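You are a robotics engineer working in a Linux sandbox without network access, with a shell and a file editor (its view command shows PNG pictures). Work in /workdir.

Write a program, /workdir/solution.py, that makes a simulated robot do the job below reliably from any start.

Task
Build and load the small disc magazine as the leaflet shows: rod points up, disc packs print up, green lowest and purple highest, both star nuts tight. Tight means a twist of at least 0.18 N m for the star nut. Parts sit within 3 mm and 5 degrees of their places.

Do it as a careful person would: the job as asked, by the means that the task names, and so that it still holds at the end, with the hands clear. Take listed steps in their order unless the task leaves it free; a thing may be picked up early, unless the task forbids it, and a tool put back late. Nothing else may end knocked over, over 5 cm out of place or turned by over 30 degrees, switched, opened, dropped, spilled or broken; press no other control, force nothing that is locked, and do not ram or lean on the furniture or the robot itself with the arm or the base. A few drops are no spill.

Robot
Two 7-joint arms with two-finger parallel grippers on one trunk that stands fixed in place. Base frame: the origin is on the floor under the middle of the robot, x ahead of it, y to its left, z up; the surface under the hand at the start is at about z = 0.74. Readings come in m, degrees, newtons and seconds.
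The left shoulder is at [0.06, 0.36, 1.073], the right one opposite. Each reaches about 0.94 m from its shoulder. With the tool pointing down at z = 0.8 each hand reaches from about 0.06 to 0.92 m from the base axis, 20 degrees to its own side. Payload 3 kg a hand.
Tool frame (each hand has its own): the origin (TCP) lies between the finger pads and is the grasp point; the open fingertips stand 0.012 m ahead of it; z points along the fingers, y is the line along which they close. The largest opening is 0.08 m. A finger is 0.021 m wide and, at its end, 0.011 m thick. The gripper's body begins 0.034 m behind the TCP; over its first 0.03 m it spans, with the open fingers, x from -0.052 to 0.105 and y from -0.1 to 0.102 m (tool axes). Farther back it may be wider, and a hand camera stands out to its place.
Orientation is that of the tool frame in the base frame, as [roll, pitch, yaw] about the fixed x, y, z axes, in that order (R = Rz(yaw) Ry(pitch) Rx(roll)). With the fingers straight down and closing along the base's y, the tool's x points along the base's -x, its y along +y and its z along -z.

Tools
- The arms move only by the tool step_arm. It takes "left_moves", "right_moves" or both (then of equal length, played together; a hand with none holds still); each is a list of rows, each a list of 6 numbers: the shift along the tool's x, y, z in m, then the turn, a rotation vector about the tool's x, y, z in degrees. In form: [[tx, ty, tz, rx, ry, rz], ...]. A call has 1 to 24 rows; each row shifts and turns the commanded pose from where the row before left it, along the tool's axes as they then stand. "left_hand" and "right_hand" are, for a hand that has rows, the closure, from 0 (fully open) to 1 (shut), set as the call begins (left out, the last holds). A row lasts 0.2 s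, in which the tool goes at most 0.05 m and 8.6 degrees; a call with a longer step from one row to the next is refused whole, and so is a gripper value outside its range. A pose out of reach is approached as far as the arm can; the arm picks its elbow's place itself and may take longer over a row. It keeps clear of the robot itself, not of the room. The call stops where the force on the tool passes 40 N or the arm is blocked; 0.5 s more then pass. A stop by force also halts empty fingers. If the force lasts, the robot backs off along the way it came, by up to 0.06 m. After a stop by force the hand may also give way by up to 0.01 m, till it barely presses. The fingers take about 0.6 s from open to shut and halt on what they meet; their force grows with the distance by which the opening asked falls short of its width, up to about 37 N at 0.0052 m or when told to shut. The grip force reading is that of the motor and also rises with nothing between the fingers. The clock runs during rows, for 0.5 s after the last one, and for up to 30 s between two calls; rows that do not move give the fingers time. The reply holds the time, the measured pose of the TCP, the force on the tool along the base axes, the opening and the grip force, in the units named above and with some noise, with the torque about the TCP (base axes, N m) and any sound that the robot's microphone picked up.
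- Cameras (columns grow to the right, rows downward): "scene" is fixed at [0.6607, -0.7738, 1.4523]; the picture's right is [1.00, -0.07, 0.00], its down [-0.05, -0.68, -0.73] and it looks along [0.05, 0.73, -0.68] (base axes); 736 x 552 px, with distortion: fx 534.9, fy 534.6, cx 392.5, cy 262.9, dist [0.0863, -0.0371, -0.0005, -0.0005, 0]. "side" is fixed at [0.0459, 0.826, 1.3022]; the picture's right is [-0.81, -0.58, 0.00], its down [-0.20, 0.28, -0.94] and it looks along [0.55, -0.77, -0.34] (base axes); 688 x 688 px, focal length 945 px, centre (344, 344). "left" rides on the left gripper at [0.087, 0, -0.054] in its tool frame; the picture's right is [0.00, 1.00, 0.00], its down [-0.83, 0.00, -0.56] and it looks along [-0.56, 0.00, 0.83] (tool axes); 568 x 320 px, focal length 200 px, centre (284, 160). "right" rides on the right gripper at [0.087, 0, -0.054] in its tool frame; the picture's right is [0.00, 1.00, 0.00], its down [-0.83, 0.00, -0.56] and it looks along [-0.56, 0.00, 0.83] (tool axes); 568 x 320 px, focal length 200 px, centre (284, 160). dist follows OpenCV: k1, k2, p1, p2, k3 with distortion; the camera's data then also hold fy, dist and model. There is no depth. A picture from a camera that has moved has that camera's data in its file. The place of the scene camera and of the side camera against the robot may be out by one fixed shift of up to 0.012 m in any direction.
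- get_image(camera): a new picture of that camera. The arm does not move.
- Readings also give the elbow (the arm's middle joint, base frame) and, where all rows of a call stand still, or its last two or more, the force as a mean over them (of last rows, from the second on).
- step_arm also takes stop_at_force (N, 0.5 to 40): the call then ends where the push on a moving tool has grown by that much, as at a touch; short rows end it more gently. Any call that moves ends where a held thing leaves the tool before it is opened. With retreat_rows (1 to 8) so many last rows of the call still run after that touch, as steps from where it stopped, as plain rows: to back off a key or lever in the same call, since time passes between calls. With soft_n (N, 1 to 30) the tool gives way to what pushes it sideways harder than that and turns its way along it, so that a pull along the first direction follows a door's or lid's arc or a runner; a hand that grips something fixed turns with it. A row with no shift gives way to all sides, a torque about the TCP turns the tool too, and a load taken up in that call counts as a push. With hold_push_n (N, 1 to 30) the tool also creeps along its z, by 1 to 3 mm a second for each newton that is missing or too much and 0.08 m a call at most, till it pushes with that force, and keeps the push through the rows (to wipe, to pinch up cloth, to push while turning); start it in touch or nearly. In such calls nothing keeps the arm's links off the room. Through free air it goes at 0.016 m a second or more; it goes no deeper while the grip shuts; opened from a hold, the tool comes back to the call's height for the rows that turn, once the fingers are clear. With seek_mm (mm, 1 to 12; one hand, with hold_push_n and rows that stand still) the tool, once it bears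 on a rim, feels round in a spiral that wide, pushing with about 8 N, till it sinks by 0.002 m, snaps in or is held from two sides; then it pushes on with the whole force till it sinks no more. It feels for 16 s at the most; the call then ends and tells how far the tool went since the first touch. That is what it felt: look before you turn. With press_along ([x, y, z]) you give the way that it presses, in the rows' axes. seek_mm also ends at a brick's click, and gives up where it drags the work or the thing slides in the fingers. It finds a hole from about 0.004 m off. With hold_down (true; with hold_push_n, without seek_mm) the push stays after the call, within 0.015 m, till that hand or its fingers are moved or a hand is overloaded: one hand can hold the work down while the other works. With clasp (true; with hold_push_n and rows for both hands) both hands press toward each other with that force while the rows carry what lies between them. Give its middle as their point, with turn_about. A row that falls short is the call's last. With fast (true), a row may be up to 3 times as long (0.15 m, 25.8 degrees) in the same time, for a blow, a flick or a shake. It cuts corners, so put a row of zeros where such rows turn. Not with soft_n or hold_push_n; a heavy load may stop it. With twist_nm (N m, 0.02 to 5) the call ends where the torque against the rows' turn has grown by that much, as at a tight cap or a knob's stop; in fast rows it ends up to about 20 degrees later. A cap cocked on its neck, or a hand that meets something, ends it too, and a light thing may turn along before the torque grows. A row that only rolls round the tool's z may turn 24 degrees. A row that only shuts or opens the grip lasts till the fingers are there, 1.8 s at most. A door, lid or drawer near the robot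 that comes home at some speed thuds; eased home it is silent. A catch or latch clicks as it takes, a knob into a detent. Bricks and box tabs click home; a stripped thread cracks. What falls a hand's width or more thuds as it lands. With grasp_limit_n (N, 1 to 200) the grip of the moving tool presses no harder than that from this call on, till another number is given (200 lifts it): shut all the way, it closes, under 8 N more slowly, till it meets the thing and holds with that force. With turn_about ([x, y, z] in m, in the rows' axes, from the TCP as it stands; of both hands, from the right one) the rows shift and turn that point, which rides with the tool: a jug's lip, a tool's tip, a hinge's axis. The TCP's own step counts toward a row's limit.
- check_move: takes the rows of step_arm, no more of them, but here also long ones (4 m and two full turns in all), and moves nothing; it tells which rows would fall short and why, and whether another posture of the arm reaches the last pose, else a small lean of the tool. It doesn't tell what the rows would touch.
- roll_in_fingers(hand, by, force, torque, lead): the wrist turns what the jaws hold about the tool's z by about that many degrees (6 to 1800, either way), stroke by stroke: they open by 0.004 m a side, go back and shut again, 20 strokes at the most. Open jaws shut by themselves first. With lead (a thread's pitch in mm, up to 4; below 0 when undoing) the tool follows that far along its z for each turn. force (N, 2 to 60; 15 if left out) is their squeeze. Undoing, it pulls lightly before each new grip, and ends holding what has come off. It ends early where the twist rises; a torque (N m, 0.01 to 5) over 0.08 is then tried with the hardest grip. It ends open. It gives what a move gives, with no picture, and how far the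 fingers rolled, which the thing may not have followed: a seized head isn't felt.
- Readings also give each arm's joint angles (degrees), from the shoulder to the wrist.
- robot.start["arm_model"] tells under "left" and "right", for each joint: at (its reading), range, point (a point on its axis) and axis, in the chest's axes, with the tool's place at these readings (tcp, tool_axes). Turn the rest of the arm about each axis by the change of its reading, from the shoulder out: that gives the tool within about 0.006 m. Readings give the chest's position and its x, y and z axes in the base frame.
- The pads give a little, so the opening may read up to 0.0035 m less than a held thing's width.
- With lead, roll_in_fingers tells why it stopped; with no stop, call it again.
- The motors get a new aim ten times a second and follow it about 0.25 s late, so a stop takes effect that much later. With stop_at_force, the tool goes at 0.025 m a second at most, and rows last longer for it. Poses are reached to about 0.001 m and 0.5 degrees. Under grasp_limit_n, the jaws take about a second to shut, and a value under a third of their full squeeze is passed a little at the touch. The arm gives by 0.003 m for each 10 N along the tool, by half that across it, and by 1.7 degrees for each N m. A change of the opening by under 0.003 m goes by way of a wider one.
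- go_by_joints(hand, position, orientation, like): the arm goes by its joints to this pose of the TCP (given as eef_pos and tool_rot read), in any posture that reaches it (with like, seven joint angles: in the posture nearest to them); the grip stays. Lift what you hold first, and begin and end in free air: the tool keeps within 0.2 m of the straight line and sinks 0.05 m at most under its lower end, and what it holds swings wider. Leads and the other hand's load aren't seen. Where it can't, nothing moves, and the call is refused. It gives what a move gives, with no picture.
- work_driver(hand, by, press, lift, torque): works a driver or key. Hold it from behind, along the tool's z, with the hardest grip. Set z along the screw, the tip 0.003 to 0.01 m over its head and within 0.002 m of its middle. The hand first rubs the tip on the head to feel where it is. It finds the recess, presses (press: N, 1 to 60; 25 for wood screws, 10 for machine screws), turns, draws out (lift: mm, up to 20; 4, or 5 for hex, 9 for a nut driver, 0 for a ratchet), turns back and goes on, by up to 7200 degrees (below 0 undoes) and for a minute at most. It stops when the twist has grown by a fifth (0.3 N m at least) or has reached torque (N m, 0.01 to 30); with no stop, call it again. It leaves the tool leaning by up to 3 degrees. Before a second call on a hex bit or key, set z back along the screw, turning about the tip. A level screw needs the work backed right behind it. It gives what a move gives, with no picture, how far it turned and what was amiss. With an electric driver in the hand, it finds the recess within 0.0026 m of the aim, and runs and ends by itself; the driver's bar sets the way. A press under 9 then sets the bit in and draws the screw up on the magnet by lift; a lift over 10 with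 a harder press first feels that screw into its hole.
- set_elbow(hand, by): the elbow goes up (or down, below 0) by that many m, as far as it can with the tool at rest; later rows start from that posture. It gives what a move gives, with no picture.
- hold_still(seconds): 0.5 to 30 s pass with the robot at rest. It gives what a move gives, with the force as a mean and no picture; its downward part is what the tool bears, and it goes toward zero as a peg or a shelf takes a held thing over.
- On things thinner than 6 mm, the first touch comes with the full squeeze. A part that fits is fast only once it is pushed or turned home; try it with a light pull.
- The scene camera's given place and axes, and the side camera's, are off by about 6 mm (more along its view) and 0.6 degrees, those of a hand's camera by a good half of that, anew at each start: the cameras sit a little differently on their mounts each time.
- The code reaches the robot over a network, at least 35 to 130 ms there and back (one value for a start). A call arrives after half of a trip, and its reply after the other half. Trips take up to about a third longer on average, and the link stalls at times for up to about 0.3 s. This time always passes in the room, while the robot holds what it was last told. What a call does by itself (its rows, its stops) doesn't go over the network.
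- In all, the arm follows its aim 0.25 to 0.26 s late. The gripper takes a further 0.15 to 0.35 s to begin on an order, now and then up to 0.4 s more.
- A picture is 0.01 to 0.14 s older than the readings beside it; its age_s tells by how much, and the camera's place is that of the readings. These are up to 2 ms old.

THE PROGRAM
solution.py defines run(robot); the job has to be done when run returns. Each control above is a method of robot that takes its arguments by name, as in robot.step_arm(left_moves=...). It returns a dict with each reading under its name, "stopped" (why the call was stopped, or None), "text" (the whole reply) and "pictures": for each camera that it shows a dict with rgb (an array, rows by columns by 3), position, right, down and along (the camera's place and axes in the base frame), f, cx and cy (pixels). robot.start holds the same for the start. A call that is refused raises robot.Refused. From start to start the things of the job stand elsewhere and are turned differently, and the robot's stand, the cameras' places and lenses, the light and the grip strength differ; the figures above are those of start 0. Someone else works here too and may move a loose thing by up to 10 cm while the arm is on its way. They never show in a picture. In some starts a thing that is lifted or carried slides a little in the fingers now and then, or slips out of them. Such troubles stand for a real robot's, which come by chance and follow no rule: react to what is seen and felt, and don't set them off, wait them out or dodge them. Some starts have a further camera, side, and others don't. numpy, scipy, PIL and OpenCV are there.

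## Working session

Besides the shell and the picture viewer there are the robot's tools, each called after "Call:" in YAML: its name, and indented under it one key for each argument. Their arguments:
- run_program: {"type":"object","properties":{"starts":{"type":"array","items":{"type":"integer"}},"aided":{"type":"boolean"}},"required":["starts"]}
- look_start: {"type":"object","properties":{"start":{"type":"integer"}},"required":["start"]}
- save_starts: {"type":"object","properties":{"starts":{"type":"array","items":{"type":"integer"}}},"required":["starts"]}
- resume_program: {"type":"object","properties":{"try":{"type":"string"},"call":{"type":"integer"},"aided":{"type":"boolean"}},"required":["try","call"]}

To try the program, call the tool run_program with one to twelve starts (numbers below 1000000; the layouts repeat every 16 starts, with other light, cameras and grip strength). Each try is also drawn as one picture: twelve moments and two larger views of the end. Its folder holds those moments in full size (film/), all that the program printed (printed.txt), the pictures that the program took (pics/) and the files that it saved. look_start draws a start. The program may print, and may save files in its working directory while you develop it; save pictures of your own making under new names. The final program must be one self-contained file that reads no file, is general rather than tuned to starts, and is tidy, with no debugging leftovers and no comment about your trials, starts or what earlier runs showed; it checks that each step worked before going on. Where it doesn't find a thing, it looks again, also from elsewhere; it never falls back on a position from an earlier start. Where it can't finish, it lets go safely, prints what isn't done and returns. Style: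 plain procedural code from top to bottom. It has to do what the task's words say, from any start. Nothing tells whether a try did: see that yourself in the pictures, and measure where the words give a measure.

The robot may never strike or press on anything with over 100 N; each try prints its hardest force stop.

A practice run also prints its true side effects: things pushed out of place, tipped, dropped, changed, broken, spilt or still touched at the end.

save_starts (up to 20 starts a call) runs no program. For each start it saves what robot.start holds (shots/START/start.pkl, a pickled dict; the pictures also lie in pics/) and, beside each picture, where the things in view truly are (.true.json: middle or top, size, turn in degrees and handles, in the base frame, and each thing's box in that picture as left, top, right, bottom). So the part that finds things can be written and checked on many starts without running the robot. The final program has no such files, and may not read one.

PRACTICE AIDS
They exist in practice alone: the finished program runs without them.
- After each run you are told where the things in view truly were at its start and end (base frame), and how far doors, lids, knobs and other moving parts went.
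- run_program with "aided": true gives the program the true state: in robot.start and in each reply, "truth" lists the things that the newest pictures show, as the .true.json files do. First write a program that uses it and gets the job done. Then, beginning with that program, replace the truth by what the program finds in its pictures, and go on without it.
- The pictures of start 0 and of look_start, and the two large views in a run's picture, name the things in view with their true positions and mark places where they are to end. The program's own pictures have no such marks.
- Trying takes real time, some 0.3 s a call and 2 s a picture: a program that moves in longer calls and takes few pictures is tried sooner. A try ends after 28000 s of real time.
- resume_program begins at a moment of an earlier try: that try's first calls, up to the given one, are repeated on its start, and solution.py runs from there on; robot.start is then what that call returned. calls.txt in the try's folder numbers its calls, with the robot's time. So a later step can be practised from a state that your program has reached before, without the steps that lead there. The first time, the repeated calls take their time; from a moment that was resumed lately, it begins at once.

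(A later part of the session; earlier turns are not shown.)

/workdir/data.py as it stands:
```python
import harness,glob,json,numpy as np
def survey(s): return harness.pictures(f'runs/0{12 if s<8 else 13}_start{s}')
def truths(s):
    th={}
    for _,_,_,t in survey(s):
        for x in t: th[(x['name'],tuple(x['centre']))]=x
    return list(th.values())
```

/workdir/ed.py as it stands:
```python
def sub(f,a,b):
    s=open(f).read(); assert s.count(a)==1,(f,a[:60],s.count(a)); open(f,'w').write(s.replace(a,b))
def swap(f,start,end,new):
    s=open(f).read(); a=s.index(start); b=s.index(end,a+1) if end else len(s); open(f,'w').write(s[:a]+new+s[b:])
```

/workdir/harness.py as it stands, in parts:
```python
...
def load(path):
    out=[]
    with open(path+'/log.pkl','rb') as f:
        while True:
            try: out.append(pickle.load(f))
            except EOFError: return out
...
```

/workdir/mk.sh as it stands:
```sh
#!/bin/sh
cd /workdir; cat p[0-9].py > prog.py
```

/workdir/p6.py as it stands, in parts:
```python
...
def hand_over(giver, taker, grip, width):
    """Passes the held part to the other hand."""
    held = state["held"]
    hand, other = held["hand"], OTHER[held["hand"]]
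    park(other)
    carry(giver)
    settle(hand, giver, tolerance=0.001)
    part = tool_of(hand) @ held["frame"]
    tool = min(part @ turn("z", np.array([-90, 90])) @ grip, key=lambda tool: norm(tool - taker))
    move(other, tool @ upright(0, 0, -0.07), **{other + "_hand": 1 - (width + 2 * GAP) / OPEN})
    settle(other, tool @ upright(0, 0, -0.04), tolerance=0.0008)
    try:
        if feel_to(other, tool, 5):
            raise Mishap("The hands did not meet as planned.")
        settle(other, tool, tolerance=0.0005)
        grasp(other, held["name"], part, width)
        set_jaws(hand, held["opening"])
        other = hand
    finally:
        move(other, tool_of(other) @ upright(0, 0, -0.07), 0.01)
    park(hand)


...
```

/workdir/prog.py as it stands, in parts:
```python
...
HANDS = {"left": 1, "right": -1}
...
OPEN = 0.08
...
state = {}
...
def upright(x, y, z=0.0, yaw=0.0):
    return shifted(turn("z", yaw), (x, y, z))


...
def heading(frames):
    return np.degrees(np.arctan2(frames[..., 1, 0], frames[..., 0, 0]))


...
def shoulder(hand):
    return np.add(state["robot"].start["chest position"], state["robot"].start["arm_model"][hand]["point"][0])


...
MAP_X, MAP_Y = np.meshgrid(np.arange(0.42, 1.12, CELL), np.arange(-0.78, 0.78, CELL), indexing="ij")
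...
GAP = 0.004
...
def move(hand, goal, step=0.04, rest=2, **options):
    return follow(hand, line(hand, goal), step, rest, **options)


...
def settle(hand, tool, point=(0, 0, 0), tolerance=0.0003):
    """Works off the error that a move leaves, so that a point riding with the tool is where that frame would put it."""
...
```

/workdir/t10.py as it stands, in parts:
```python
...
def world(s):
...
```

```bash
cd /workdir && ls runs; ls cases; cat t10.py; cat sl.py; cat pp.py; du -sh runs; df -h /workdir | tail -1
```

```text
002_start13
003_start0
004_start0
005_start0
006_start0
007_start0
008_start0
009_start0
010_start0
011_start0
012_start0
012_start1
012_start2
012_start3
012_start4
012_start5
012_start6
012_start7
013_start10
013_start11
013_start12
013_start13
013_start14
013_start15
013_start8
013_start9
014_start11
014_start18
014_start4
014_start9
015_start3
016_start3
017_start17
017_start21
017_start24
017_start25
018_start32
018_start34
018_start36
018_start38
018_start39
018_start41
018_start42
018_start43
018_start44
018_start45
018_start46
018_start47
019_start19
020_start48
020_start49
020_start50
020_start51
020_start52
020_start53
020_start54
020_start55
020_start56
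020_start57
020_start60
020_start62
021_start57
020_49_070.pkl
020_49_105.pkl
020_49_207.pkl
020_49_258.pkl
020_50_058.pkl
020_50_078.pkl
020_50_100.pkl
020_50_121.pkl
020_50_143.pkl
020_50_166.pkl
020_50_186.pkl
020_52_085.pkl
020_53_069.pkl
020_53_126.pkl
020_53_140.pkl
020_54_056.pkl
020_54_068.pkl
020_54_101.pkl
020_54_113.pkl
020_54_181.pkl
020_55_126.pkl
020_55_138.pkl
020_56_107.pkl
020_56_143.pkl
020_56_203.pkl
020_56_360.pkl
020_56_376.pkl
020_56_403.pkl
020_56_415.pkl
020_56_437.pkl
020_57_124.pkl
020_57_136.pkl
020_57_203.pkl
020_57_215.pkl
020_57_360.pkl
020_57_375.pkl
020_57_387.pkl
020_57_399.pkl
020_57_411.pkl
020_57_423.pkl
020_57_445.pkl
020_57_457.pkl
020_60_066.pkl
020_62_127.pkl
020_62_139.pkl
020_62_170.pkl
020_62_353.pkl
020_62_365.pkl
import prog
from prog import *
from data import *
import types,time,sys,pickle,os
np.set_printoptions(suppress=True,linewidth=200,precision=3)
NAME={'cylinder':'lift cylinder','plate':'lift plate','green':'fine disc pack','red':'medium disc pack','purple':'coarse disc pack','ring':'ring plate','nut':'star nut','block':'rod block'}
BY=[-.03,.17,.07,-.03,.07,.07,-.03,-.13,-.03,-.13,.02,.02,-.03,-.03,.02,.07]
def world(s):
    f=f'v/world{s}.pkl'
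    if not os.path.exists(f):
        st=harness.load(f'runs/0{12 if s<8 else 13}_start{s}')[0][2]; st=dict(st); st.pop('pictures')
        state.update(robot=types.SimpleNamespace(start=st),reading=st,mounts={})
        views=[]
        for c,rd,p,t in survey(s):
            if c in HANDS: state['reading']=rd; views.append(as_view(c,p))
        map_table(views)
        pickle.dump((st,truths(s),state['bare'],state['far edge']),open(f,'wb'))
    st,T,bare,edge=pickle.load(open(f,'rb'))
    B=upright(.73,BY[s],TABLE)
    state.clear(); state.update({"robot":types.SimpleNamespace(start=st),"reading":st,"mounts":{},"bases":{'left':B,'right':B},"fitted":{},"missing":{},"held":None,"in block":set(BLOCK_HOLES),"shifted":set(),"failed":[],"things":{'base':B},"bare":bare,"far edge":edge})
    n=0
    for t in T:
        k=[k for k,m in NAME.items() if m==t['name']]
        if not k:continue
        k=k[0];F=upright(*t['centre'][:2],TABLE,t['yaw']+(90 if k=='ring' else 0))
        if k=='nut':n+=1;k='nut %d'%n
        note(k,F)
def show(p):
    if p is None:return None
    h=p['hand'];a=as_poses(h,p['take']);b=as_poses(OTHER[h] if 'handover' in p else h,p['put'])
    return '%s:%s e%.1f l%d y%d>l%d y%d%s'%(p['name'],h[0],p['ease'],norm(a[3:5]).round(),a[5],norm(b[3:5]).round(),b[5],' HO' if 'handover' in p else '')
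out=[]
def teleport(plan):
    name=plan['name'];F=state['things'][name]
    if 'handover' in plan: G=plan['put']@inv(plan['handover'][2])
    else: G=plan['put']@squared(inv(plan['take'])@F)
    state['in block'].discard(name);return G
def m_shift(plan):
    if 'pull' in plan:
        note(plan['name'],shifted(state['things'][plan['name']],plan['pull']));out.append('DRAG %s %s %s'%(plan['name'],plan['pull'].round(2),as_poses(plan['hand'],plan['take'])[3:].round()));return
    G=at_rest(kind_of(plan['name']),teleport(plan));note(plan['name'],G);state['shifted'].add(plan['name']);out.append('SHIFT '+show(plan)+' to %s'%G[:2,3].round(2))
def m_install(plan):
    name=plan['name'];kind=kind_of(name);place,seat=next(iter(seats(kind).items()));teleport(plan)
    note(name,seat);state['fitted'][name]=kind,place
    if plan['ease']<1.5 or 'handover' in plan:out.append(show(plan))
prog.shift=m_shift;prog.install=m_install;prog.recover=lambda:None
if __name__=='__main__':
  for s in map(int,sys.argv[1:]) if sys.argv[1:] else range(16):
    world(s);t0=time.time();out.clear()
    try:
        for step in range(12):persist(do_step,step)
    except Stuck as e:out.append('STUCK %s'%e)
    print(s,round(time.time()-t0),'; '.join(out),flush=True)
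import sys, numpy as np
from harness import load
np.set_printoptions(suppress=True,linewidth=220,precision=4)
L=load(sys.argv[1]); a,b=int(sys.argv[2]),int(sys.argv[3])
for i,(n,kw,r) in enumerate(L):
    if a<=i<=b:
        h='left' if 'left_moves' in kw or kw.get('hand')=='left' or kw.get('camera')=='left' else 'right'
        k={x:(len(y) if x.endswith('moves') else y) for x,y in kw.items()}
        if h+'_eef_pos' in r:
            print(i,k,r[h+'_eef_pos'],r[h+'_tool_rot'],'J',r[h+'_joint angles'],'E',r[h+'_elbow'],'F',r[h+'_contact_force'],r['stopped'])
            if len(sys.argv)>4: print('   ',[l for l in r['text'].split('\n') if not l.startswith(('left','right','chest','time'))])
        else: print(i,n,k)
import sys,numpy as np
from harness import load
from sheet import sheet
L=load(sys.argv[1]); ims=[]
for a in sys.argv[4:]:
    n,kw,r=L[int(a)]; ims.append(r['pictures'][kw['camera']]['rgb'])
sheet(ims,'v/a.png',int(sys.argv[2]),float(sys.argv[3]))
2.4G	runs
/dev/vda        252G  4.1G   78G   6% /
```

```bash
cd /workdir && cat slides.py; cat harness.py; for d in runs/020_start48 runs/018_start32; do ls $d | head -30 | tr '\n' ' '; done; cat runs/020_start48/dbg.txt | cut -c1-220 | head -90
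```

```text
import sys,numpy as np
from harness import load
from scipy.spatial.transform import Rotation as R
np.set_printoptions(suppress=True,linewidth=200,precision=1)
def fr(rd,h): return np.array(rd[h+'_eef_pos']),R.from_euler('xyz',rd[h+'_tool_rot'],degrees=True).as_matrix()
for p in sys.argv[1:]:
    L=load(p); rd=None; ref={}; truth=None; out=[]
    for i,(n,kw,r) in enumerate(L):
        if 'left_eef_pos' in r: rd=r
        if n=='step_arm':
            for h in ('left','right'):
                if kw.get(h+'_hand')==1.0:
                    T,M=fr(rd,h); d,t=min([(np.linalg.norm(np.array(t['centre'])[:2]-T[:2]),t) for t in truth if 'block' not in t['name']],key=lambda x:x[0])
                    ref[h]=(t['name'],(np.array(t['centre'])-T)@M*1000,i)
                elif h+'_hand' in kw: ref.pop(h,None)
        if n=='get_image' and r.get('truth'):
            truth=r['truth']; h=kw['camera']
            if h in ref and rd[h+'_width']>0.003 and rd[h+'_grasp_force']>10:
                T,M=fr(rd,h)
                d,t=min([(np.linalg.norm(np.array(t['centre'])-T),t) for t in truth],key=lambda x:x[0])
                loc=(np.array(t['centre'])-T)@M*1000-ref[h][1]; loc[1]=0
                if np.linalg.norm(loc)>1.7 or t['tilt']>1: out.append('%d %s %s t%s'%(i,t['name'][:8],loc,t.get('tilt')))
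    print(p,' | '.join(out))
import pickle, time
class Log:
    """development only: records every call and reply"""
    def __init__(s, robot):
        s._r=robot; s.start=robot.start; s.Refused=robot.Refused; s._f=open('log.pkl','wb'); s.n=0; s.last=robot.start
        pickle.dump(('start',{},robot.start),s._f)
    def __getattr__(s,name):
        def call(**kw):
            s.n+=1
            r=getattr(s._r,name)(**kw)
            s.last=r
            pickle.dump((name,kw,r),s._f); s._f.flush()
            return r
        return call
def load(path):
    out=[]
    with open(path+'/log.pkl','rb') as f:
        while True:
            try: out.append(pickle.load(f))
            except EOFError: return out
def pictures(path):
    """(camera, readings, picture, truth)"""
    out=[];rd=None
    for n,kw,r in load(path):
        if 'left_eef_pos' in r: rd=r
        if n=='get_image': out.append((kw['camera'],rd,r['pictures'][kw['camera']],r.get('truth')))
    return out
calls.txt dbg.txt film film.png log.pkl pics printed.txt solution.py step_107.pkl step_125.pkl step_149.pkl step_174.pkl step_200.pkl step_223.pkl step_249.pkl step_273.pkl step_299.pkl step_345.pkl step_36.pkl step_375.pkl step_64.pkl step_87.pkl calls.txt dbg.txt film film.png log.pkl pics printed.txt solution.py [23] DBG base left [ 0.7295 -0.0299  0.74  ] 0.0 [0.8, 0.85, 0.87, 0.74, 0.87, 0.87, 0.91, 0.88] [-2.7  1.2 11.3  7.8 -0.1  3.   0.5]
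[36] DBG base right [ 0.7299 -0.0306  0.74  ] -0.08 [0.79, 0.88, 0.89, 0.75, 0.87, 0.88, 0.9, 0.87] [ -2.    1.6   6.6   1.3 -11.5   7.   -4.8]
[36] DBG plan cylinder left 2.55 [  0.653   0.129   0.79    0.     -0.    -65.   ] [   0.73    -0.03     0.803    0.      -0.    -114.997] False t 65.3
[39] DBG measure cylinder [-0.5  1. ] 0.99
[42] DBG measure cylinder [-0.1  0.2] 0.91
[50] DBG grip cylinder left 0.0064 [-0.2  0.  50.5] [0.3, 0.7, 0.6]
[60] DBG lower cylinder 0 False [0.2 0.3 1.2] lowest 0.0 [3.3, 0.2, 0.4]
[64] DBG seated cylinder 0.68
[64] DBG plan plate left 2.67 [  0.643   0.06    0.757   0.     -0.    -60.   ] [   0.73    -0.03     0.805    0.      -0.    -114.997] False t 119.9
[66] DBG measure plate [-0.3 -0.2] 1.0
[69] DBG measure plate [-0.1  0.5] 0.8
[76] DBG grip plate left 0.0489 [ 0.3  0.  17. ] [-0.3, 0.6, 0.3]
[83] DBG lower plate 0 True [ 0.8 -0.2 -0.3] lowest -3.0 [0.5, 0.9, 0.1]
[87] DBG seated plate 0.62
[87] DBG plan nut 1 right 3.25 [ 0.747 -0.152  0.758  0.    -0.    85.   ] [ 0.615  0.165  0.759  0.    -0.    90.   ] False t 155.4
[90] DBG measure nut 1 [0.1 0.6] 1.0
[94] DBG measure nut 1 [-0.5 -0.8] 0.85
[99] DBG grip nut 1 right 0.0283 [ 0.1 -0.  18.6] [0.2, 0.8, 0.9]
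[107] DBG plan nut 2 right 1.22 [  0.86   -0.068   0.757  10.    -17.321  30.   ] [ 0.597 -0.038  0.757 18.794 -6.84  70.   ] False t 192.0
[109] DBG measure nut 2 [-0.9  0.2] 0.96
[112] DBG measure nut 2 [0.5 0.2] 0.9
[117] DBG grip nut 2 right 0.0285 [-2.2  0.  19.4] [0.6, 0.1, -0.1]
[125] DBG plan rod 4 left 3.25 [  0.794   0.247   0.838   0.     -0.    -53.163] [  0.748  -0.004   0.841   0.     -0.    -74.997] False t 228.1
[128] DBG measure rod 4 [ 0.2 -0. ] 0.98
[131] DBG measure rod 4 [ 0.2 -0. ] 0.95
[137] DBG grip rod 4 left 0.0089 [ 0.2 -0.  90.6] [0.6, 0.0, -0.5]
[145] DBG lower rod 4 0 True [ 0.3  0.3 -0. ] lowest -4.0 [0.9, 1.0, 0.0]
[149] DBG seated rod 4 0.68
[149] DBG plan rod 3 left 2.8 [   0.822    0.21     0.84    14.619   -3.36  -102.943] [   0.748   -0.055    0.843    6.34   -13.594 -154.997] False t 265.4
[151] DBG measure rod 3 [-0.2  0. ] 0.91
[154] DBG measure rod 3 [-0.   0.2] 0.93
[160] DBG grip rod 3 left 0.0089 [-23.8  -0.   89.6] [0.0, 0.0, 0.7]
[170] DBG lower rod 3 0 True [-0.   0.  -0.1] lowest -4.0 [1.1, -0.3, 0.8]
[174] DBG seated rod 3 0.57
[174] DBG plan rod 2 left 2.96 [  0.849   0.174   0.84   -3.9    -9.208 -22.953] [   0.712   -0.004    0.843   -7.071    7.071 -134.997] False t 301.4
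[176] DBG measure rod 2 [ 0.2 -0.2] 0.82
[179] DBG measure rod 2 [-0.3  0.3] 0.88
[183] DBG grip rod 2 left 0.0091 [15.7  0.  89.8] [-0.2, -0.3, 1.1]
[194] DBG lower rod 2 0 True [ 0.6 -0.  18.2] lowest -4.0 [0.5, 0.5, 0.8]
[196] DBG lower rod 2 1 True [0.9 0.1 0. ] lowest -4.0 [0.0, 0.4, 0.2]
[200] DBG seated rod 2 0.37
[200] DBG plan rod 1 left 2.42 [  0.877   0.137   0.841  -6.174 -19.023 -17.982] [  0.712  -0.055   0.844  -8.451 -18.127 -24.997] False t 342.1
[202] DBG measure rod 1 [ 0.2 -0.2] 0.92
[205] DBG measure rod 1 [ 0.2 -0. ] 0.92
[209] DBG grip rod 1 left 0.0094 [31.9 -0.  87.5] [0.5, -0.7, 0.4]
[219] DBG lower rod 1 0 True [-0.   0.1 -0.1] lowest -4.0 [0.2, 0.3, -0.3]
[223] DBG seated rod 1 0.76
[223] DBG plan green right 2.44 [ 0.66  -0.192  0.758  0.    -0.    60.   ] [ 0.73  -0.03   0.822  0.    -0.    75.003] False t 377.6
[226] DBG measure green [-0.4  0.2] 1.0
[229] DBG measure green [ 0.1 -0.1] 1.0
[235] DBG grip green right 0.0484 [ 0.5  0.  17.7] [0.1, -0.5, -0.9]
[245] DBG lower green 0 False [-0.2 -1.2  6. ] lowest 5.0 [-0.3, -0.6, -1.2]
[249] DBG seated green 0.53
[249] DBG plan red right 3.25 [ 0.787 -0.256  0.758  0.    -0.    55.   ] [ 0.73  -0.03   0.834  0.    -0.    80.003] False t 418.9
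[251] DBG measure red [-0.6 -0.3] 1.0
[254] DBG measure red [-0.1 -0.4] 1.0
[262] DBG grip red right 0.0482 [ 0.3 -0.  17.6] [0.8, -0.6, 1.1]
[269] DBG lower red 0 True [ 0.5 -0.2  0.2] lowest -4.0 [-0.6, 0.1, 0.1]
[273] DBG seated red 0.73
[273] DBG plan purple right 3.25 [ 0.693 -0.297  0.758  0.    -0.    50.   ] [ 0.73  -0.03   0.848  0.    -0.    80.003] False t 454.7
[275] DBG measure purple [ 0.1 -0.2] 1.0
[278] DBG measure purple [-0.5 -0.4] 1.0
[286] DBG grip purple right 0.0481 [-0.8 -0.  18.7] [0.3, -1.0, 0.5]
[295] DBG lower purple 0 False [ 0.5 -0.1 -0.5] lowest -4.0 [-0.6, -0.4, 4.2]
[299] DBG seated purple 0.75
[299] DBG plan ring right 3.22 [  0.756  -0.41    0.754   0.     -0.    -19.627] [ 0.73  -0.03   0.86   0.    -0.    90.003] False t 491.4
[301] DBG measure ring [0.1 0.3] 1.0
[304] DBG measure ring [0.2 0. ] 1.0
[310] DBG grip ring right 0.0577 [-0.2 -0.  14.7] [-0.3, -0.3, -0.6]
[320] DBG lower ring 0 True [ 0.9  0.3 14.5] lowest -4.0 [0.2, 0.1, -0.7]
[323] DBG lower ring 1 True [-0.6 -0.   8.3] lowest -4.0 [0.4, -0.5, -0.8]
[327] DBG lower ring 2 True [ 1.3  0.8 15.8] lowest -4.0 [-0.1, 1.0, -1.9]
[334] DBG lower ring 3 True [-0.6 -0.1  9.6] lowest -4.0 [0.2, 0.2, -0.9]
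[341] DBG lower ring 4 True [-0.1 -0.6  0.2] lowest -4.0 [-0.1, 0.0, 0.7]
[345] DBG seated ring 0.99
[345] DBG plan nut 1 right 3.25 [ 0.615  0.165  0.76   0.    -0.    90.1  ] [ 0.73  -0.082  0.881  0.    -0.    70.003] False t 556.5
[347] DBG measure nut 1 [-0.1  0.7] 0.9
[350] DBG measure nut 1 [-0.1 -0.5] 0.81
[359] DBG grip nut 1 right 0.0284 [ 0.1 -0.  19.1] [-0.1, -0.6, -0.9]
[369] DBG lower nut 1 0 True [-0.2 -0.5  6.6] lowest -4.0 [0.4, 0.3, -0.2]
[370] DBG roll ['time: 656.6', 'fingers rolled: 1060.0', 'strokes: 7'] 3.4
[371] DBG roll ['time: 722.1', 'fingers rolled: 900.0', 'strokes: 6'] 1.7
[372] DBG roll ['time: 757.7', 'fingers rolled: 209.0', 'strokes: 4', 'stopped: the twist at the wrist rose to the torque asked for'] 1.5
[375] DBG seated nut 1 0.8
[375] DBG plan nut 2 right 3.24 [ 0.601 -0.031  0.76  -0.    -0.    39.902] [ 0.73   0.022  0.881  0.    -0.    75.003] False t 760.1
[377] DBG measure nut 2 [-0.2 -0.3] 0.98
[380] DBG measure nut 2 [-0.1 -0.1] 0.79
[386] DBG grip nut 2 right 0.0288 [ 0.1  0.  18.8] [0.8, 0.1, 0.9]
[393] DBG lower nut 2 0 True [0.  0.3 6.6] lowest -4.0 [-1.8, -1.8, 0.9]
[394] DBG roll ['time: 852.7', 'fingers rolled: 1050.0', 'strokes: 7'] 3.4
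```

```bash
cd /workdir && python slides.py runs/017_* runs/018_* runs/012_* runs/013_* 2>&1 | cut -c1-600; python - <<'E'
from harness import load
L=load('runs/020_start48')
for i in (137,138,139,140,141,142):
    n,kw,r=L[i]; print(i,n,[ (t['name'],t['centre']) for t in r.get('truth') or [] if 'rod' in t['name']][:5], list(r['pictures']))
E
```

```text
runs/017_start17 
runs/017_start21 
runs/017_start24 
runs/017_start25 260 fine dis [-1.8  0.  -1.7] t0
runs/018_start32 
runs/018_start34 
runs/018_start36 
runs/018_start38 
runs/018_start39 
runs/018_start41 
runs/018_start42 
runs/018_start43 
runs/018_start44 
runs/018_start45 91 lift cyl [-0.6  0.  -1.6] t0
runs/018_start46 
runs/018_start47 
runs/012_start0 
runs/012_start1 
runs/012_start2 
runs/012_start3 
runs/012_start4 
runs/012_start5 
runs/012_start6 
runs/012_start7 
runs/013_start10 
runs/013_start11 
runs/013_start12 
runs/013_start13 
runs/013_start14 
runs/013_start15 
runs/013_start8 
runs/013_start9 
137 step_arm [('guide rod', [0.795, 0.247, 0.801]), ('guide rod', [0.822, 0.21, 0.801]), ('guide rod', [0.85, 0.174, 0.801]), ('guide rod', [0.878, 0.137, 0.801]), ('rod block', [0.836, 0.192, 0.754])] []
138 step_arm [('guide rod', [0.794, 0.247, 0.822]), ('guide rod', [0.822, 0.21, 0.801]), ('guide rod', [0.85, 0.174, 0.801]), ('guide rod', [0.878, 0.137, 0.801]), ('rod block', [0.836, 0.192, 0.754])] []
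139 step_arm [('guide rod', [0.793, 0.247, 0.837]), ('guide rod', [0.822, 0.21, 0.801]), ('guide rod', [0.85, 0.174, 0.801]), ('guide rod', [0.878, 0.137, 0.801]), ('rod block', [0.836, 0.192, 0.754])] []
140 step_arm [('guide rod', [0.748, -0.006, 0.92]), ('guide rod', [0.822, 0.21, 0.801]), ('guide rod', [0.85, 0.174, 0.801]), ('guide rod', [0.878, 0.137, 0.801]), ('rod block', [0.836, 0.192, 0.754])] []
141 step_arm [('guide rod', [0.748, -0.003, 0.834]), ('guide rod', [0.822, 0.21, 0.801]), ('guide rod', [0.85, 0.174, 0.801]), ('guide rod', [0.878, 0.137, 0.801]), ('rod block', [0.836, 0.192, 0.754])] []
142 step_arm [('guide rod', [0.747, -0.004, 0.824]), ('guide rod', [0.822, 0.21, 0.801]), ('guide rod', [0.85, 0.174, 0.801]), ('guide rod', [0.878, 0.137, 0.801]), ('rod block', [0.836, 0.192, 0.754])] []
```

```bash
cd /workdir && cat > slides2.py <<'E'
import sys,numpy as np
from harness import load
from scipy.spatial.transform import Rotation as R
np.set_printoptions(suppress=True,linewidth=200,precision=1)
def fr(rd,h): return np.array(rd[h+'_eef_pos']),R.from_euler('xyz',rd[h+'_tool_rot'],degrees=True).as_matrix()
for p in sys.argv[1:]:
    L=load(p); ref={}; out=[]
    for i,(n,kw,r) in enumerate(L):
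        if n!='step_arm' or not r.get('truth'): continue
        for h in ('left','right'):
            T,M=fr(r,h)
            if kw.get(h+'_hand')==1.0 and r[h+'_width']>0.004:
                d,t=min([(np.linalg.norm(np.array(t['centre'])[:2]-T[:2]),t) for t in r['truth'] if 'block' not in t['name']],key=lambda x:x[0])
                ref[h]=[t['name'],(np.array(t['centre'])-T)@M*1000,i,r[h+'_width'],np.zeros(3),t['tilt']]
            elif h+'_hand' in kw: ref.pop(h,None)
            elif h in ref:
                nm,l0,i0,w,last,t0=ref[h]
                if r[h+'_width']<w-0.003: out.append('%d %s LOST'%(i,nm[:9])); ref.pop(h); continue
                C=[t for t in r['truth'] if t['name']==nm]
                if not C: continue
                t=min(C,key=lambda t:np.linalg.norm((np.array(t['centre'])-T)@M*1000-l0))
                loc=(np.array(t['centre'])-T)@M*1000-l0
                if np.linalg.norm((loc-last)[[0,2]])>2.0: out.append('%d(+%d) %s %s t%s%s'%(i,i-i0,nm[:9],loc,t['tilt'],' F' if 'stop_at_force' in kw else '')); ref[h][4]=loc
    print(p[5:],' | '.join(out))
E
python slides2.py runs/012_* runs/013_* runs/014_* runs/017_* runs/018_* runs/020_* 2>&1 | cut -c1-700
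```

```text
012_start0 
012_start1 
012_start2 
012_start3 
012_start4 
012_start5 
012_start6 
012_start7 
013_start10 
013_start11 
013_start12 
013_start13 
013_start14 
013_start15 
013_start8 
013_start9 
014_start11 
014_start18 
014_start4 
014_start9 
017_start17 412 star nut LOST
017_start21 
017_start24 325 star nut LOST
017_start25 307 coarse di LOST
018_start32 64 lift cyli LOST
018_start34 172(+1) guide rod [ 0.1 -0.8 12.9] t0 | 173 guide rod LOST
018_start36 
018_start38 
018_start39 
018_start41 387 coarse di LOST
018_start42 95(+6) lift cyli [ 0.9 -0.6  2. ] t0 F | 178 guide rod LOST
018_start43 
018_start44 206 guide rod LOST
018_start45 51(+3) fine disc [-4.7 -0.1  5. ] t1
018_start46 
018_start47 
020_start48 373(+14) star nut [ 1.5  0.5 21.4] t0 | 374(+15) star nut [ 2.4  0.1 56.4] t0 | 397(+11) star nut [ 1.1 -0.8 19.6] t0 | 398(+12) star nut [ 2.3 -0.8 55.9] t0 | 400(+14) star nut [-228.9  338.   179.9] t0
020_start49 
020_start50 
020_start51 
020_start52 376(+14) star nut [ 1.  -0.3 21.2] t0 | 377(+15) star nut [ 1.1 -0.2 57.1] t0 | 379(+17) star nut [-228.8  437.4  174.6] t0
020_start53 
020_start54 166(+2) lift cyli [ 0.9 -0.2 34.6] t99 | 167 lift cyli LOST | 264(+7) lift cyli [-0.1 -0.3  2.7] t92 | 324(+7) lift cyli [0.6 0.1 3.6] t93 | 368(+8) lift cyli [-1.4 -0.3 15.3] t90
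020_start55 
020_start56 261(+13) guide rod [-1.7  1.3 -1. ] t2 F | 284(+36) guide rod [0.5 1.3 0.5] t1 F | 289(+41) guide rod [-1.3  0.6 -0.7] t1 F | 325(+77) guide rod [0.2 1.  0.8] t0 F | 330(+82) guide rod [-2.5  1.3  0.1] t2 F | 346 guide rod LOST | 389 guide rod LOST
020_start57 148(+3) lift plat [ 0.4 -0.1  3.2] t6 | 332(+1) guide rod [ 3.9  0.3 17.4] t1 | 334(+3) guide rod [-9.5  9.4 18.6] t21 | 338(+7) guide rod [-13.9  14.9  17.7] t29 | 344(+13) guide rod [-24.1  16.   15.4] t42 F
020_start60 
020_start62 340 guide rod LOST
```

```bash
cd /workdir && python - <<'E'
from ed import *
sub('p6.py','''    move(other, tool @ upright(0, 0, -0.07), **{other + "_hand": 1 - (width + 2 * GAP) / OPEN})
    settle(other, tool @ upright(0, 0, -0.04), tolerance=0.0008)
    try:
''','''    move(other, tool @ upright(0, 0, -0.07), **{other + "_hand": 1 - (width + 2 * GAP) / OPEN})
    try:
        move(other, tool @ upright(0, 0, -0.04), 0.01)
        settle(other, tool @ upright(0, 0, -0.04), tolerance=0.0008)
''')
E
./mk.sh; rm v/world*.pkl; time python t10.py
```

```text
0 15 SHIFT nut 1:r e3.2 l0 y83>l0 y90 to [0.62 0.17]; SHIFT nut 2:r e1.2 l20 y26>l20 y70 to [ 0.6  -0.03]
1 30 SHIFT plate:l e2.0 l20 y-189>l20 y-90 to [ 0.62 -0.04]; SHIFT ring:r e1.8 l10 y85>l10 y60 to [ 0.77 -0.18]; SHIFT nut 1:l e1.5 l20 y-17>l20 y-90 to [ 0.62 -0.19]; SHIFT nut 2:l e3.0 l10 y-2>l10 y-50 to [0.62 0.33]; ring:r e1.4 l30 y60>l30 y90
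2 8 
3 7 
4 42 DRAG plate [-0.   -0.06  0.  ] [ 22. -14. 150.]; SHIFT nut 2:l e2.2 l0 y2>l0 y-70 to [0.6  0.03]; STUCK There is no way to take the nut.
5 15 SHIFT ring:l e2.5 l0 y-77>l0 y-60 to [0.62 0.3 ]
6 11 SHIFT ring:r e2.2 l0 y116>l0 y90 to [0.62 0.14]
7 15 
8 17 SHIFT green:r e3.0 l10 y7>l10 y50 to [ 0.8  -0.28]; SHIFT nut 1:r e3.1 l0 y66>l0 y90 to [0.62 0.11]; SHIFT nut 2:l e2.2 l30 y-183>l30 y-50 to [0.65 0.35]
9 37 SHIFT cylinder:l e3.2 l0 y-58>l0 y-70 to [0.62 0.11]; DRAG ring [-0.   -0.09  0.  ] [ 15. -22.  30.]; SHIFT nut 1:r e2.7 l20 y-2>l20 y90 to [0.62 0.18]
10 31 STUCK There is no way to take the cylinder.
11 29 SHIFT green:r e3.0 l10 y15>l10 y49 to [ 0.8 -0.3]; SHIFT ring:r e1.0 l20 y60>l20 y60 to [ 0.62 -0.15]; SHIFT nut 1:l e0.1 l13 y-19>l10 y-50 to [0.66 0.29]; SHIFT nut 2:l e-0.8 l31 y-206>l30 y-50 to [0.74 0.34]
12 10 SHIFT nut 2:r e3.0 l10 y34>l10 y50 to [ 0.61 -0.34]
13 14 SHIFT green:r e0.9 l45 y188>l45 y49 to [ 0.63 -0.3 ]; SHIFT nut 1:l e1.4 l30 y-195>l30 y-50 to [0.61 0.32]
14 13 SHIFT red:l e0.9 l10 y-186>l10 y-50 to [0.62 0.35]; SHIFT nut 2:r e3.0 l10 y2>l10 y90 to [0.62 0.18]
15 35 SHIFT cylinder:l e0.8 l40 y-160>l40 y-50 to [0.63 0.39]; SHIFT red:r e1.2 l40 y177>l40 y70 to [ 0.62 -0.1 ]; SHIFT nut 1:l e0.8 l10 y-200>l10 y-50 to [0.65 0.33]
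real	5m33.501s
user	5m23.624s
sys	0m1.793s
```

```bash
cd /workdir && cut -c1-200 runs/020_start52/dbg.txt | tail -22; cat data.py
```

```text
[313] DBG measure purple [-0.1 -0.3] 1.0
[316] DBG measure purple [-0.3 -0.3] 1.0
[320] DBG grip purple right 0.0479 [ 2.1 -0.  18.5] [-0.2, -0.1, 0.3]
[329] DBG lower purple 0 True [0.1 0.4 0. ] lowest -4.0 [1.3, -0.7, 0.8]
[333] DBG seated purple 0.77
[333] DBG plan ring right 2.99 [  0.805  -0.178   0.756   9.828   1.849 100.654] [ 0.729  0.07   0.861 10.     0.008 90.048] False t 589.0
[335] DBG measure ring [0.4 0.1] 1.0
[338] DBG measure ring [-0.2 -0.4] 1.0
[343] DBG grip ring right 0.058 [ 2.6  0.  16.2] [0.7, 0.2, 0.0]
[350] DBG lower ring 0 True [-0.5 -0.5  0.4] lowest -4.0 [0.9, -0.9, -1.0]
[354] DBG seated ring 0.77
[354] DBG plan nut 2 right 3.24 [ 0.601  0.03   0.76  -0.    -0.    44.7  ] [ 0.729  0.018  0.881  0.    -0.    75.048] False t 622.5
[356] DBG measure nut 2 [ 0.2 -1.2] 0.9
[359] DBG measure nut 2 [-0.2 -0.2] 0.9
[362] DBG grip nut 2 right 0.0283 [-0.3  0.  18.9] [0.4, -1.5, 0.3]
[372] DBG lower nut 2 0 True [-0.1 -0.1  6.5] lowest -4.0 [0.7, -0.4, -0.1]
[373] DBG roll ['time: 713.0', 'fingers rolled: 1050.0', 'strokes: 7'] 3.3
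[374] DBG roll ['time: 777.3', 'fingers rolled: 900.0', 'strokes: 6'] 1.2
[375] DBG roll ['time: 813.5', 'fingers rolled: 209.0', 'strokes: 4', 'stopped: the twist at the wrist rose to the torque asked for'] 1.2
[378] DBG seated nut 2 0.68
[378] There is no way to take the nut. Not fitted: nut.
[379] DBG real time 1117 cwd /workdir/runs/020_start52
import harness,glob,json,numpy as np
def survey(s): return harness.pictures(f'runs/0{12 if s<8 else 13}_start{s}')
def truths(s):
    th={}
    for _,_,_,t in survey(s):
        for x in t: th[(x['name'],tuple(x['centre']))]=x
    return list(th.values())
```

View /workdir/runs/020_start52/film.png

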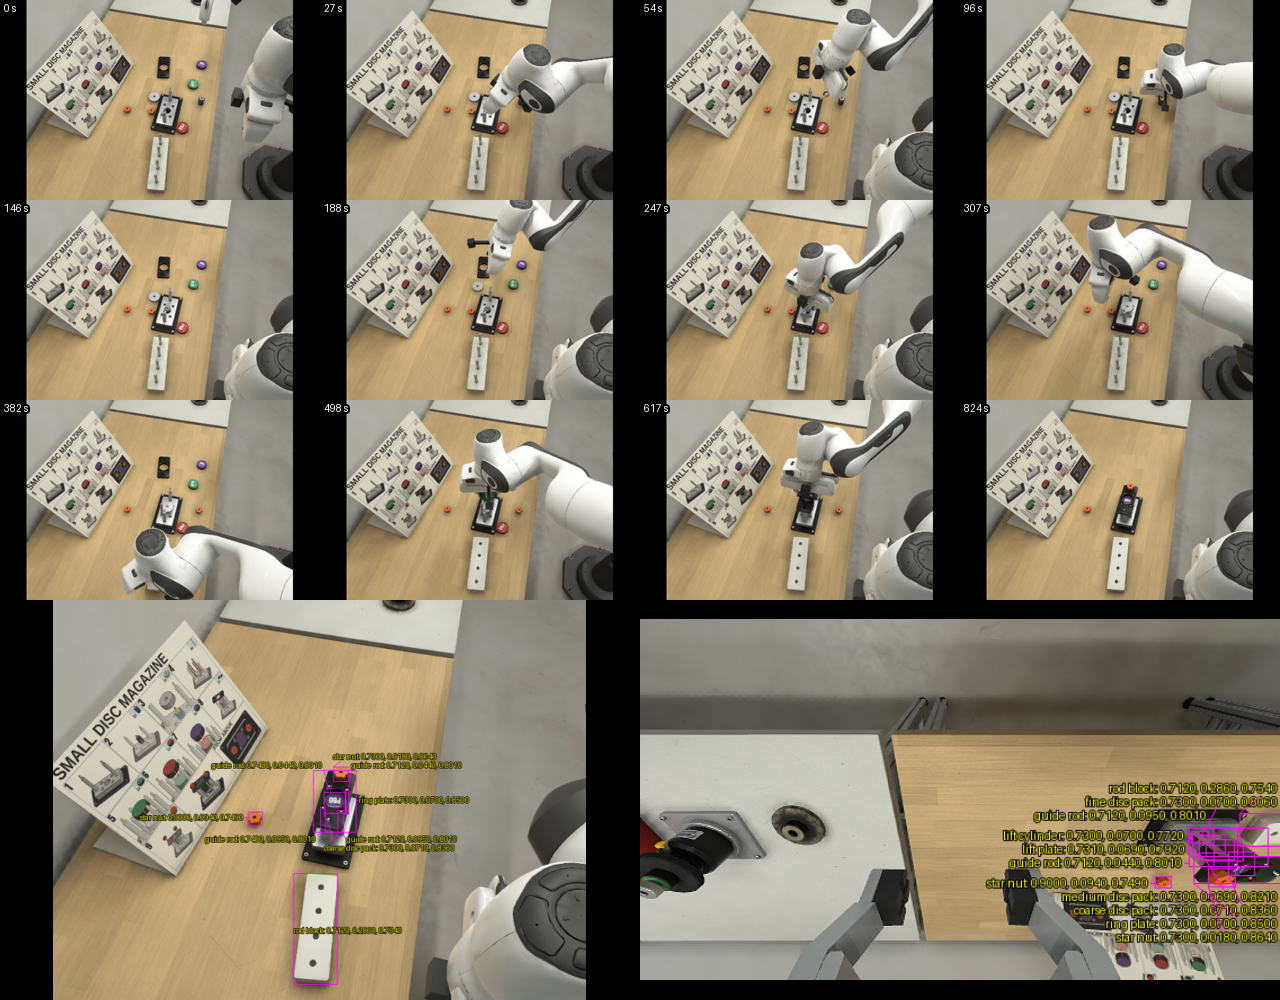

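```bash
cd /workdir && cat > t13.py <<'E'
from t10 import *
for s in (4,10):
    world(s); print(s,{k:(v[:2,3].round(3).tolist(),round(heading(v))) for k,v in state['things'].items()})
    e=state['far edge']; print([(round(y,2),round(x,3)) for y,x in zip(MAP_Y[0][::12],e[::12]) if x<1.11])
    print([(t['name'],t['centre'],t.get('size'),t.get('yaw')) for t in truths(s) if 'lea' in t['name']])
    print({h:shoulder(h) for h in HANDS})
E
python t13.py; cut -c1-200 runs/018_start42/dbg.txt 2>/dev/null | head -12; ls runs/018_start42; grep -n "ARM\b\|0.716" old/*.py | head
```

```text
4 {'base': ([0.73, 0.07], 0), 'cylinder': ([0.599, -0.017], 139), 'plate': ([0.805, 0.005], 128), 'green': ([0.648, -0.104], 100), 'red': ([0.654, 0.125], 71), 'purple': ([0.627, -0.232], -11), 'ring': ([0.806, -0.177], -169), 'nut 1': ([0.9, 0.094], 54), 'nut 2': ([0.797, 0.079], -143), 'block': ([0.712, 0.286], -82), 'rod 4': ([0.722, 0.218], -82), 'rod 1': ([0.702, 0.354], -82), 'rod 3': ([0.715, 0.263], -82), 'rod 2': ([0.709, 0.309], -82)}
[(np.float64(-0.2), np.float64(1.011)), (np.float64(-0.17), np.float64(0.972)), (np.float64(-0.13), np.float64(0.972)), (np.float64(-0.1), np.float64(0.972)), (np.float64(-0.06), np.float64(0.978)), (np.float64(-0.02), np.float64(0.984)), (np.float64(0.01), np.float64(0.99)), (np.float64(0.05), np.float64(0.993)), (np.float64(0.08), np.float64(0.996)), (np.float64(0.12), np.float64(1.002)), (np.float64(0.16), np.float64(1.008)), (np.float64(0.19), np.float64(1.014)), (np.float64(0.23), np.float64(1.017)), (np.float64(0.26), np.float64(1.017)), (np.float64(0.66), np.float64(0.846))]
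[]
{'left': array([0.06 , 0.36 , 1.073]), 'right': array([ 0.06 , -0.36 ,  1.073])}
10 {'base': ([0.73, 0.02], 0), 'cylinder': ([0.865, 0.229], -98), 'plate': ([0.663, 0.319], 59), 'green': ([0.773, -0.236], -36), 'red': ([0.603, 0.1], 126), 'purple': ([0.598, -0.433], 131), 'ring': ([0.662, -0.137], -173), 'nut 1': ([0.633, -0.025], -115), 'nut 2': ([0.848, -0.241], -56), 'block': ([0.798, 0.242], -91), 'rod 4': ([0.797, 0.173], -91), 'rod 1': ([0.799, 0.311], -91), 'rod 3': ([0.798, 0.219], -91), 'rod 2': ([0.798, 0.265], -91)}
[(np.float64(-0.2), np.float64(0.984)), (np.float64(-0.17), np.float64(0.984)), (np.float64(-0.13), np.float64(0.984)), (np.float64(-0.1), np.float64(0.987)), (np.float64(-0.06), np.float64(0.99)), (np.float64(-0.02), np.float64(0.993)), (np.float64(0.01), np.float64(0.993)), (np.float64(0.05), np.float64(0.996)), (np.float64(0.08), np.float64(0.999)), (np.float64(0.12), np.float64(0.999)), (np.float64(0.16), np.float64(1.002)), (np.float64(0.19), np.float64(1.005)), (np.float64(0.23), np.float64(1.008)), (np.float64(0.59), np.float64(0.807)), (np.float64(0.62), np.float64(0.807))]
[]
{'left': array([0.06 , 0.36 , 1.073]), 'right': array([ 0.06 , -0.36 ,  1.073])}
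[25] DBG base left [0.7298 0.0193 0.74  ] 0.03 [0.78, 0.89, 0.89, 0.74, 0.89, 0.87, 0.91, 0.87] [-2.1  3.2 -7.7  6.7 -1.2  4.9 -1.4]
[40] DBG base right [0.7305 0.0194 0.74  ] -0.05 [0.83, 0.87, 0.89, 0.74, 0.87, 0.87, 0.91, 0.88] [ 1.1 -1.8  2.2  1.5  3.6 -3.9 -3.1]
[40] DBG shift nut 2 right 3.0 [  0.849  -0.242   0.76    0.    -10.     40.   ] [  0.57    0.015   0.76   -0.    -10.     90.   ]
[42] DBG measure nut 2 [-0.6  0.6] 0.83
[45] DBG measure nut 2 [-0.2 -0.3] 0.88
[50] DBG grip nut 2 0.0289 [ 3.5  0.  18.9] [-0.      0.0003 -0.0004  0.1     0.      0.2   ]
[58] DBG shift cylinder left 0.66 [  0.872   0.23    0.772   6.    -10.     -0.   ] [  0.57   -0.066   0.772  12.    -10.    -90.   ]
[61] DBG measure cylinder [-1.4 -0.6] 0.99
[66] DBG measure cylinder [-0.7  0.1] 0.82
[71] DBG grip cylinder 0.0251 [11.2  0.  30. ] [-0.0001  0.0002  0.001  -0.1     0.1     0.    ]
[79] DBG plan cylinder left 2.51 [  0.564  -0.06    0.79    0.     -0.    -85.3  ] [  0.731   0.019   0.802   0.     -0.    -65.054] t 155.2
[81] DBG measure cylinder [ 1.8 -1.9] 0.97
calls.txt
dbg.txt
film
film.png
log.pkl
pics
printed.txt
solution.py
old/p1.py:10:ARM, WRIST_OFFSET, HAND_LENGTH = 0.716, 0.088, 0.207
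old/p1.py:129:    return ARM - np.linalg.norm(wrist(hand, poses) - shoulder(hand), axis=-1)
old/p5.py:51:    back = (shoulder(hand) - joint) / ARM
old/prog.py:10:ARM, WRIST_OFFSET, HAND_LENGTH = 0.716, 0.088, 0.207
old/prog.py:129:    return ARM - np.linalg.norm(wrist(hand, poses) - shoulder(hand), axis=-1)
old/prog.py:637:    back = (shoulder(hand) - joint) / ARM
```

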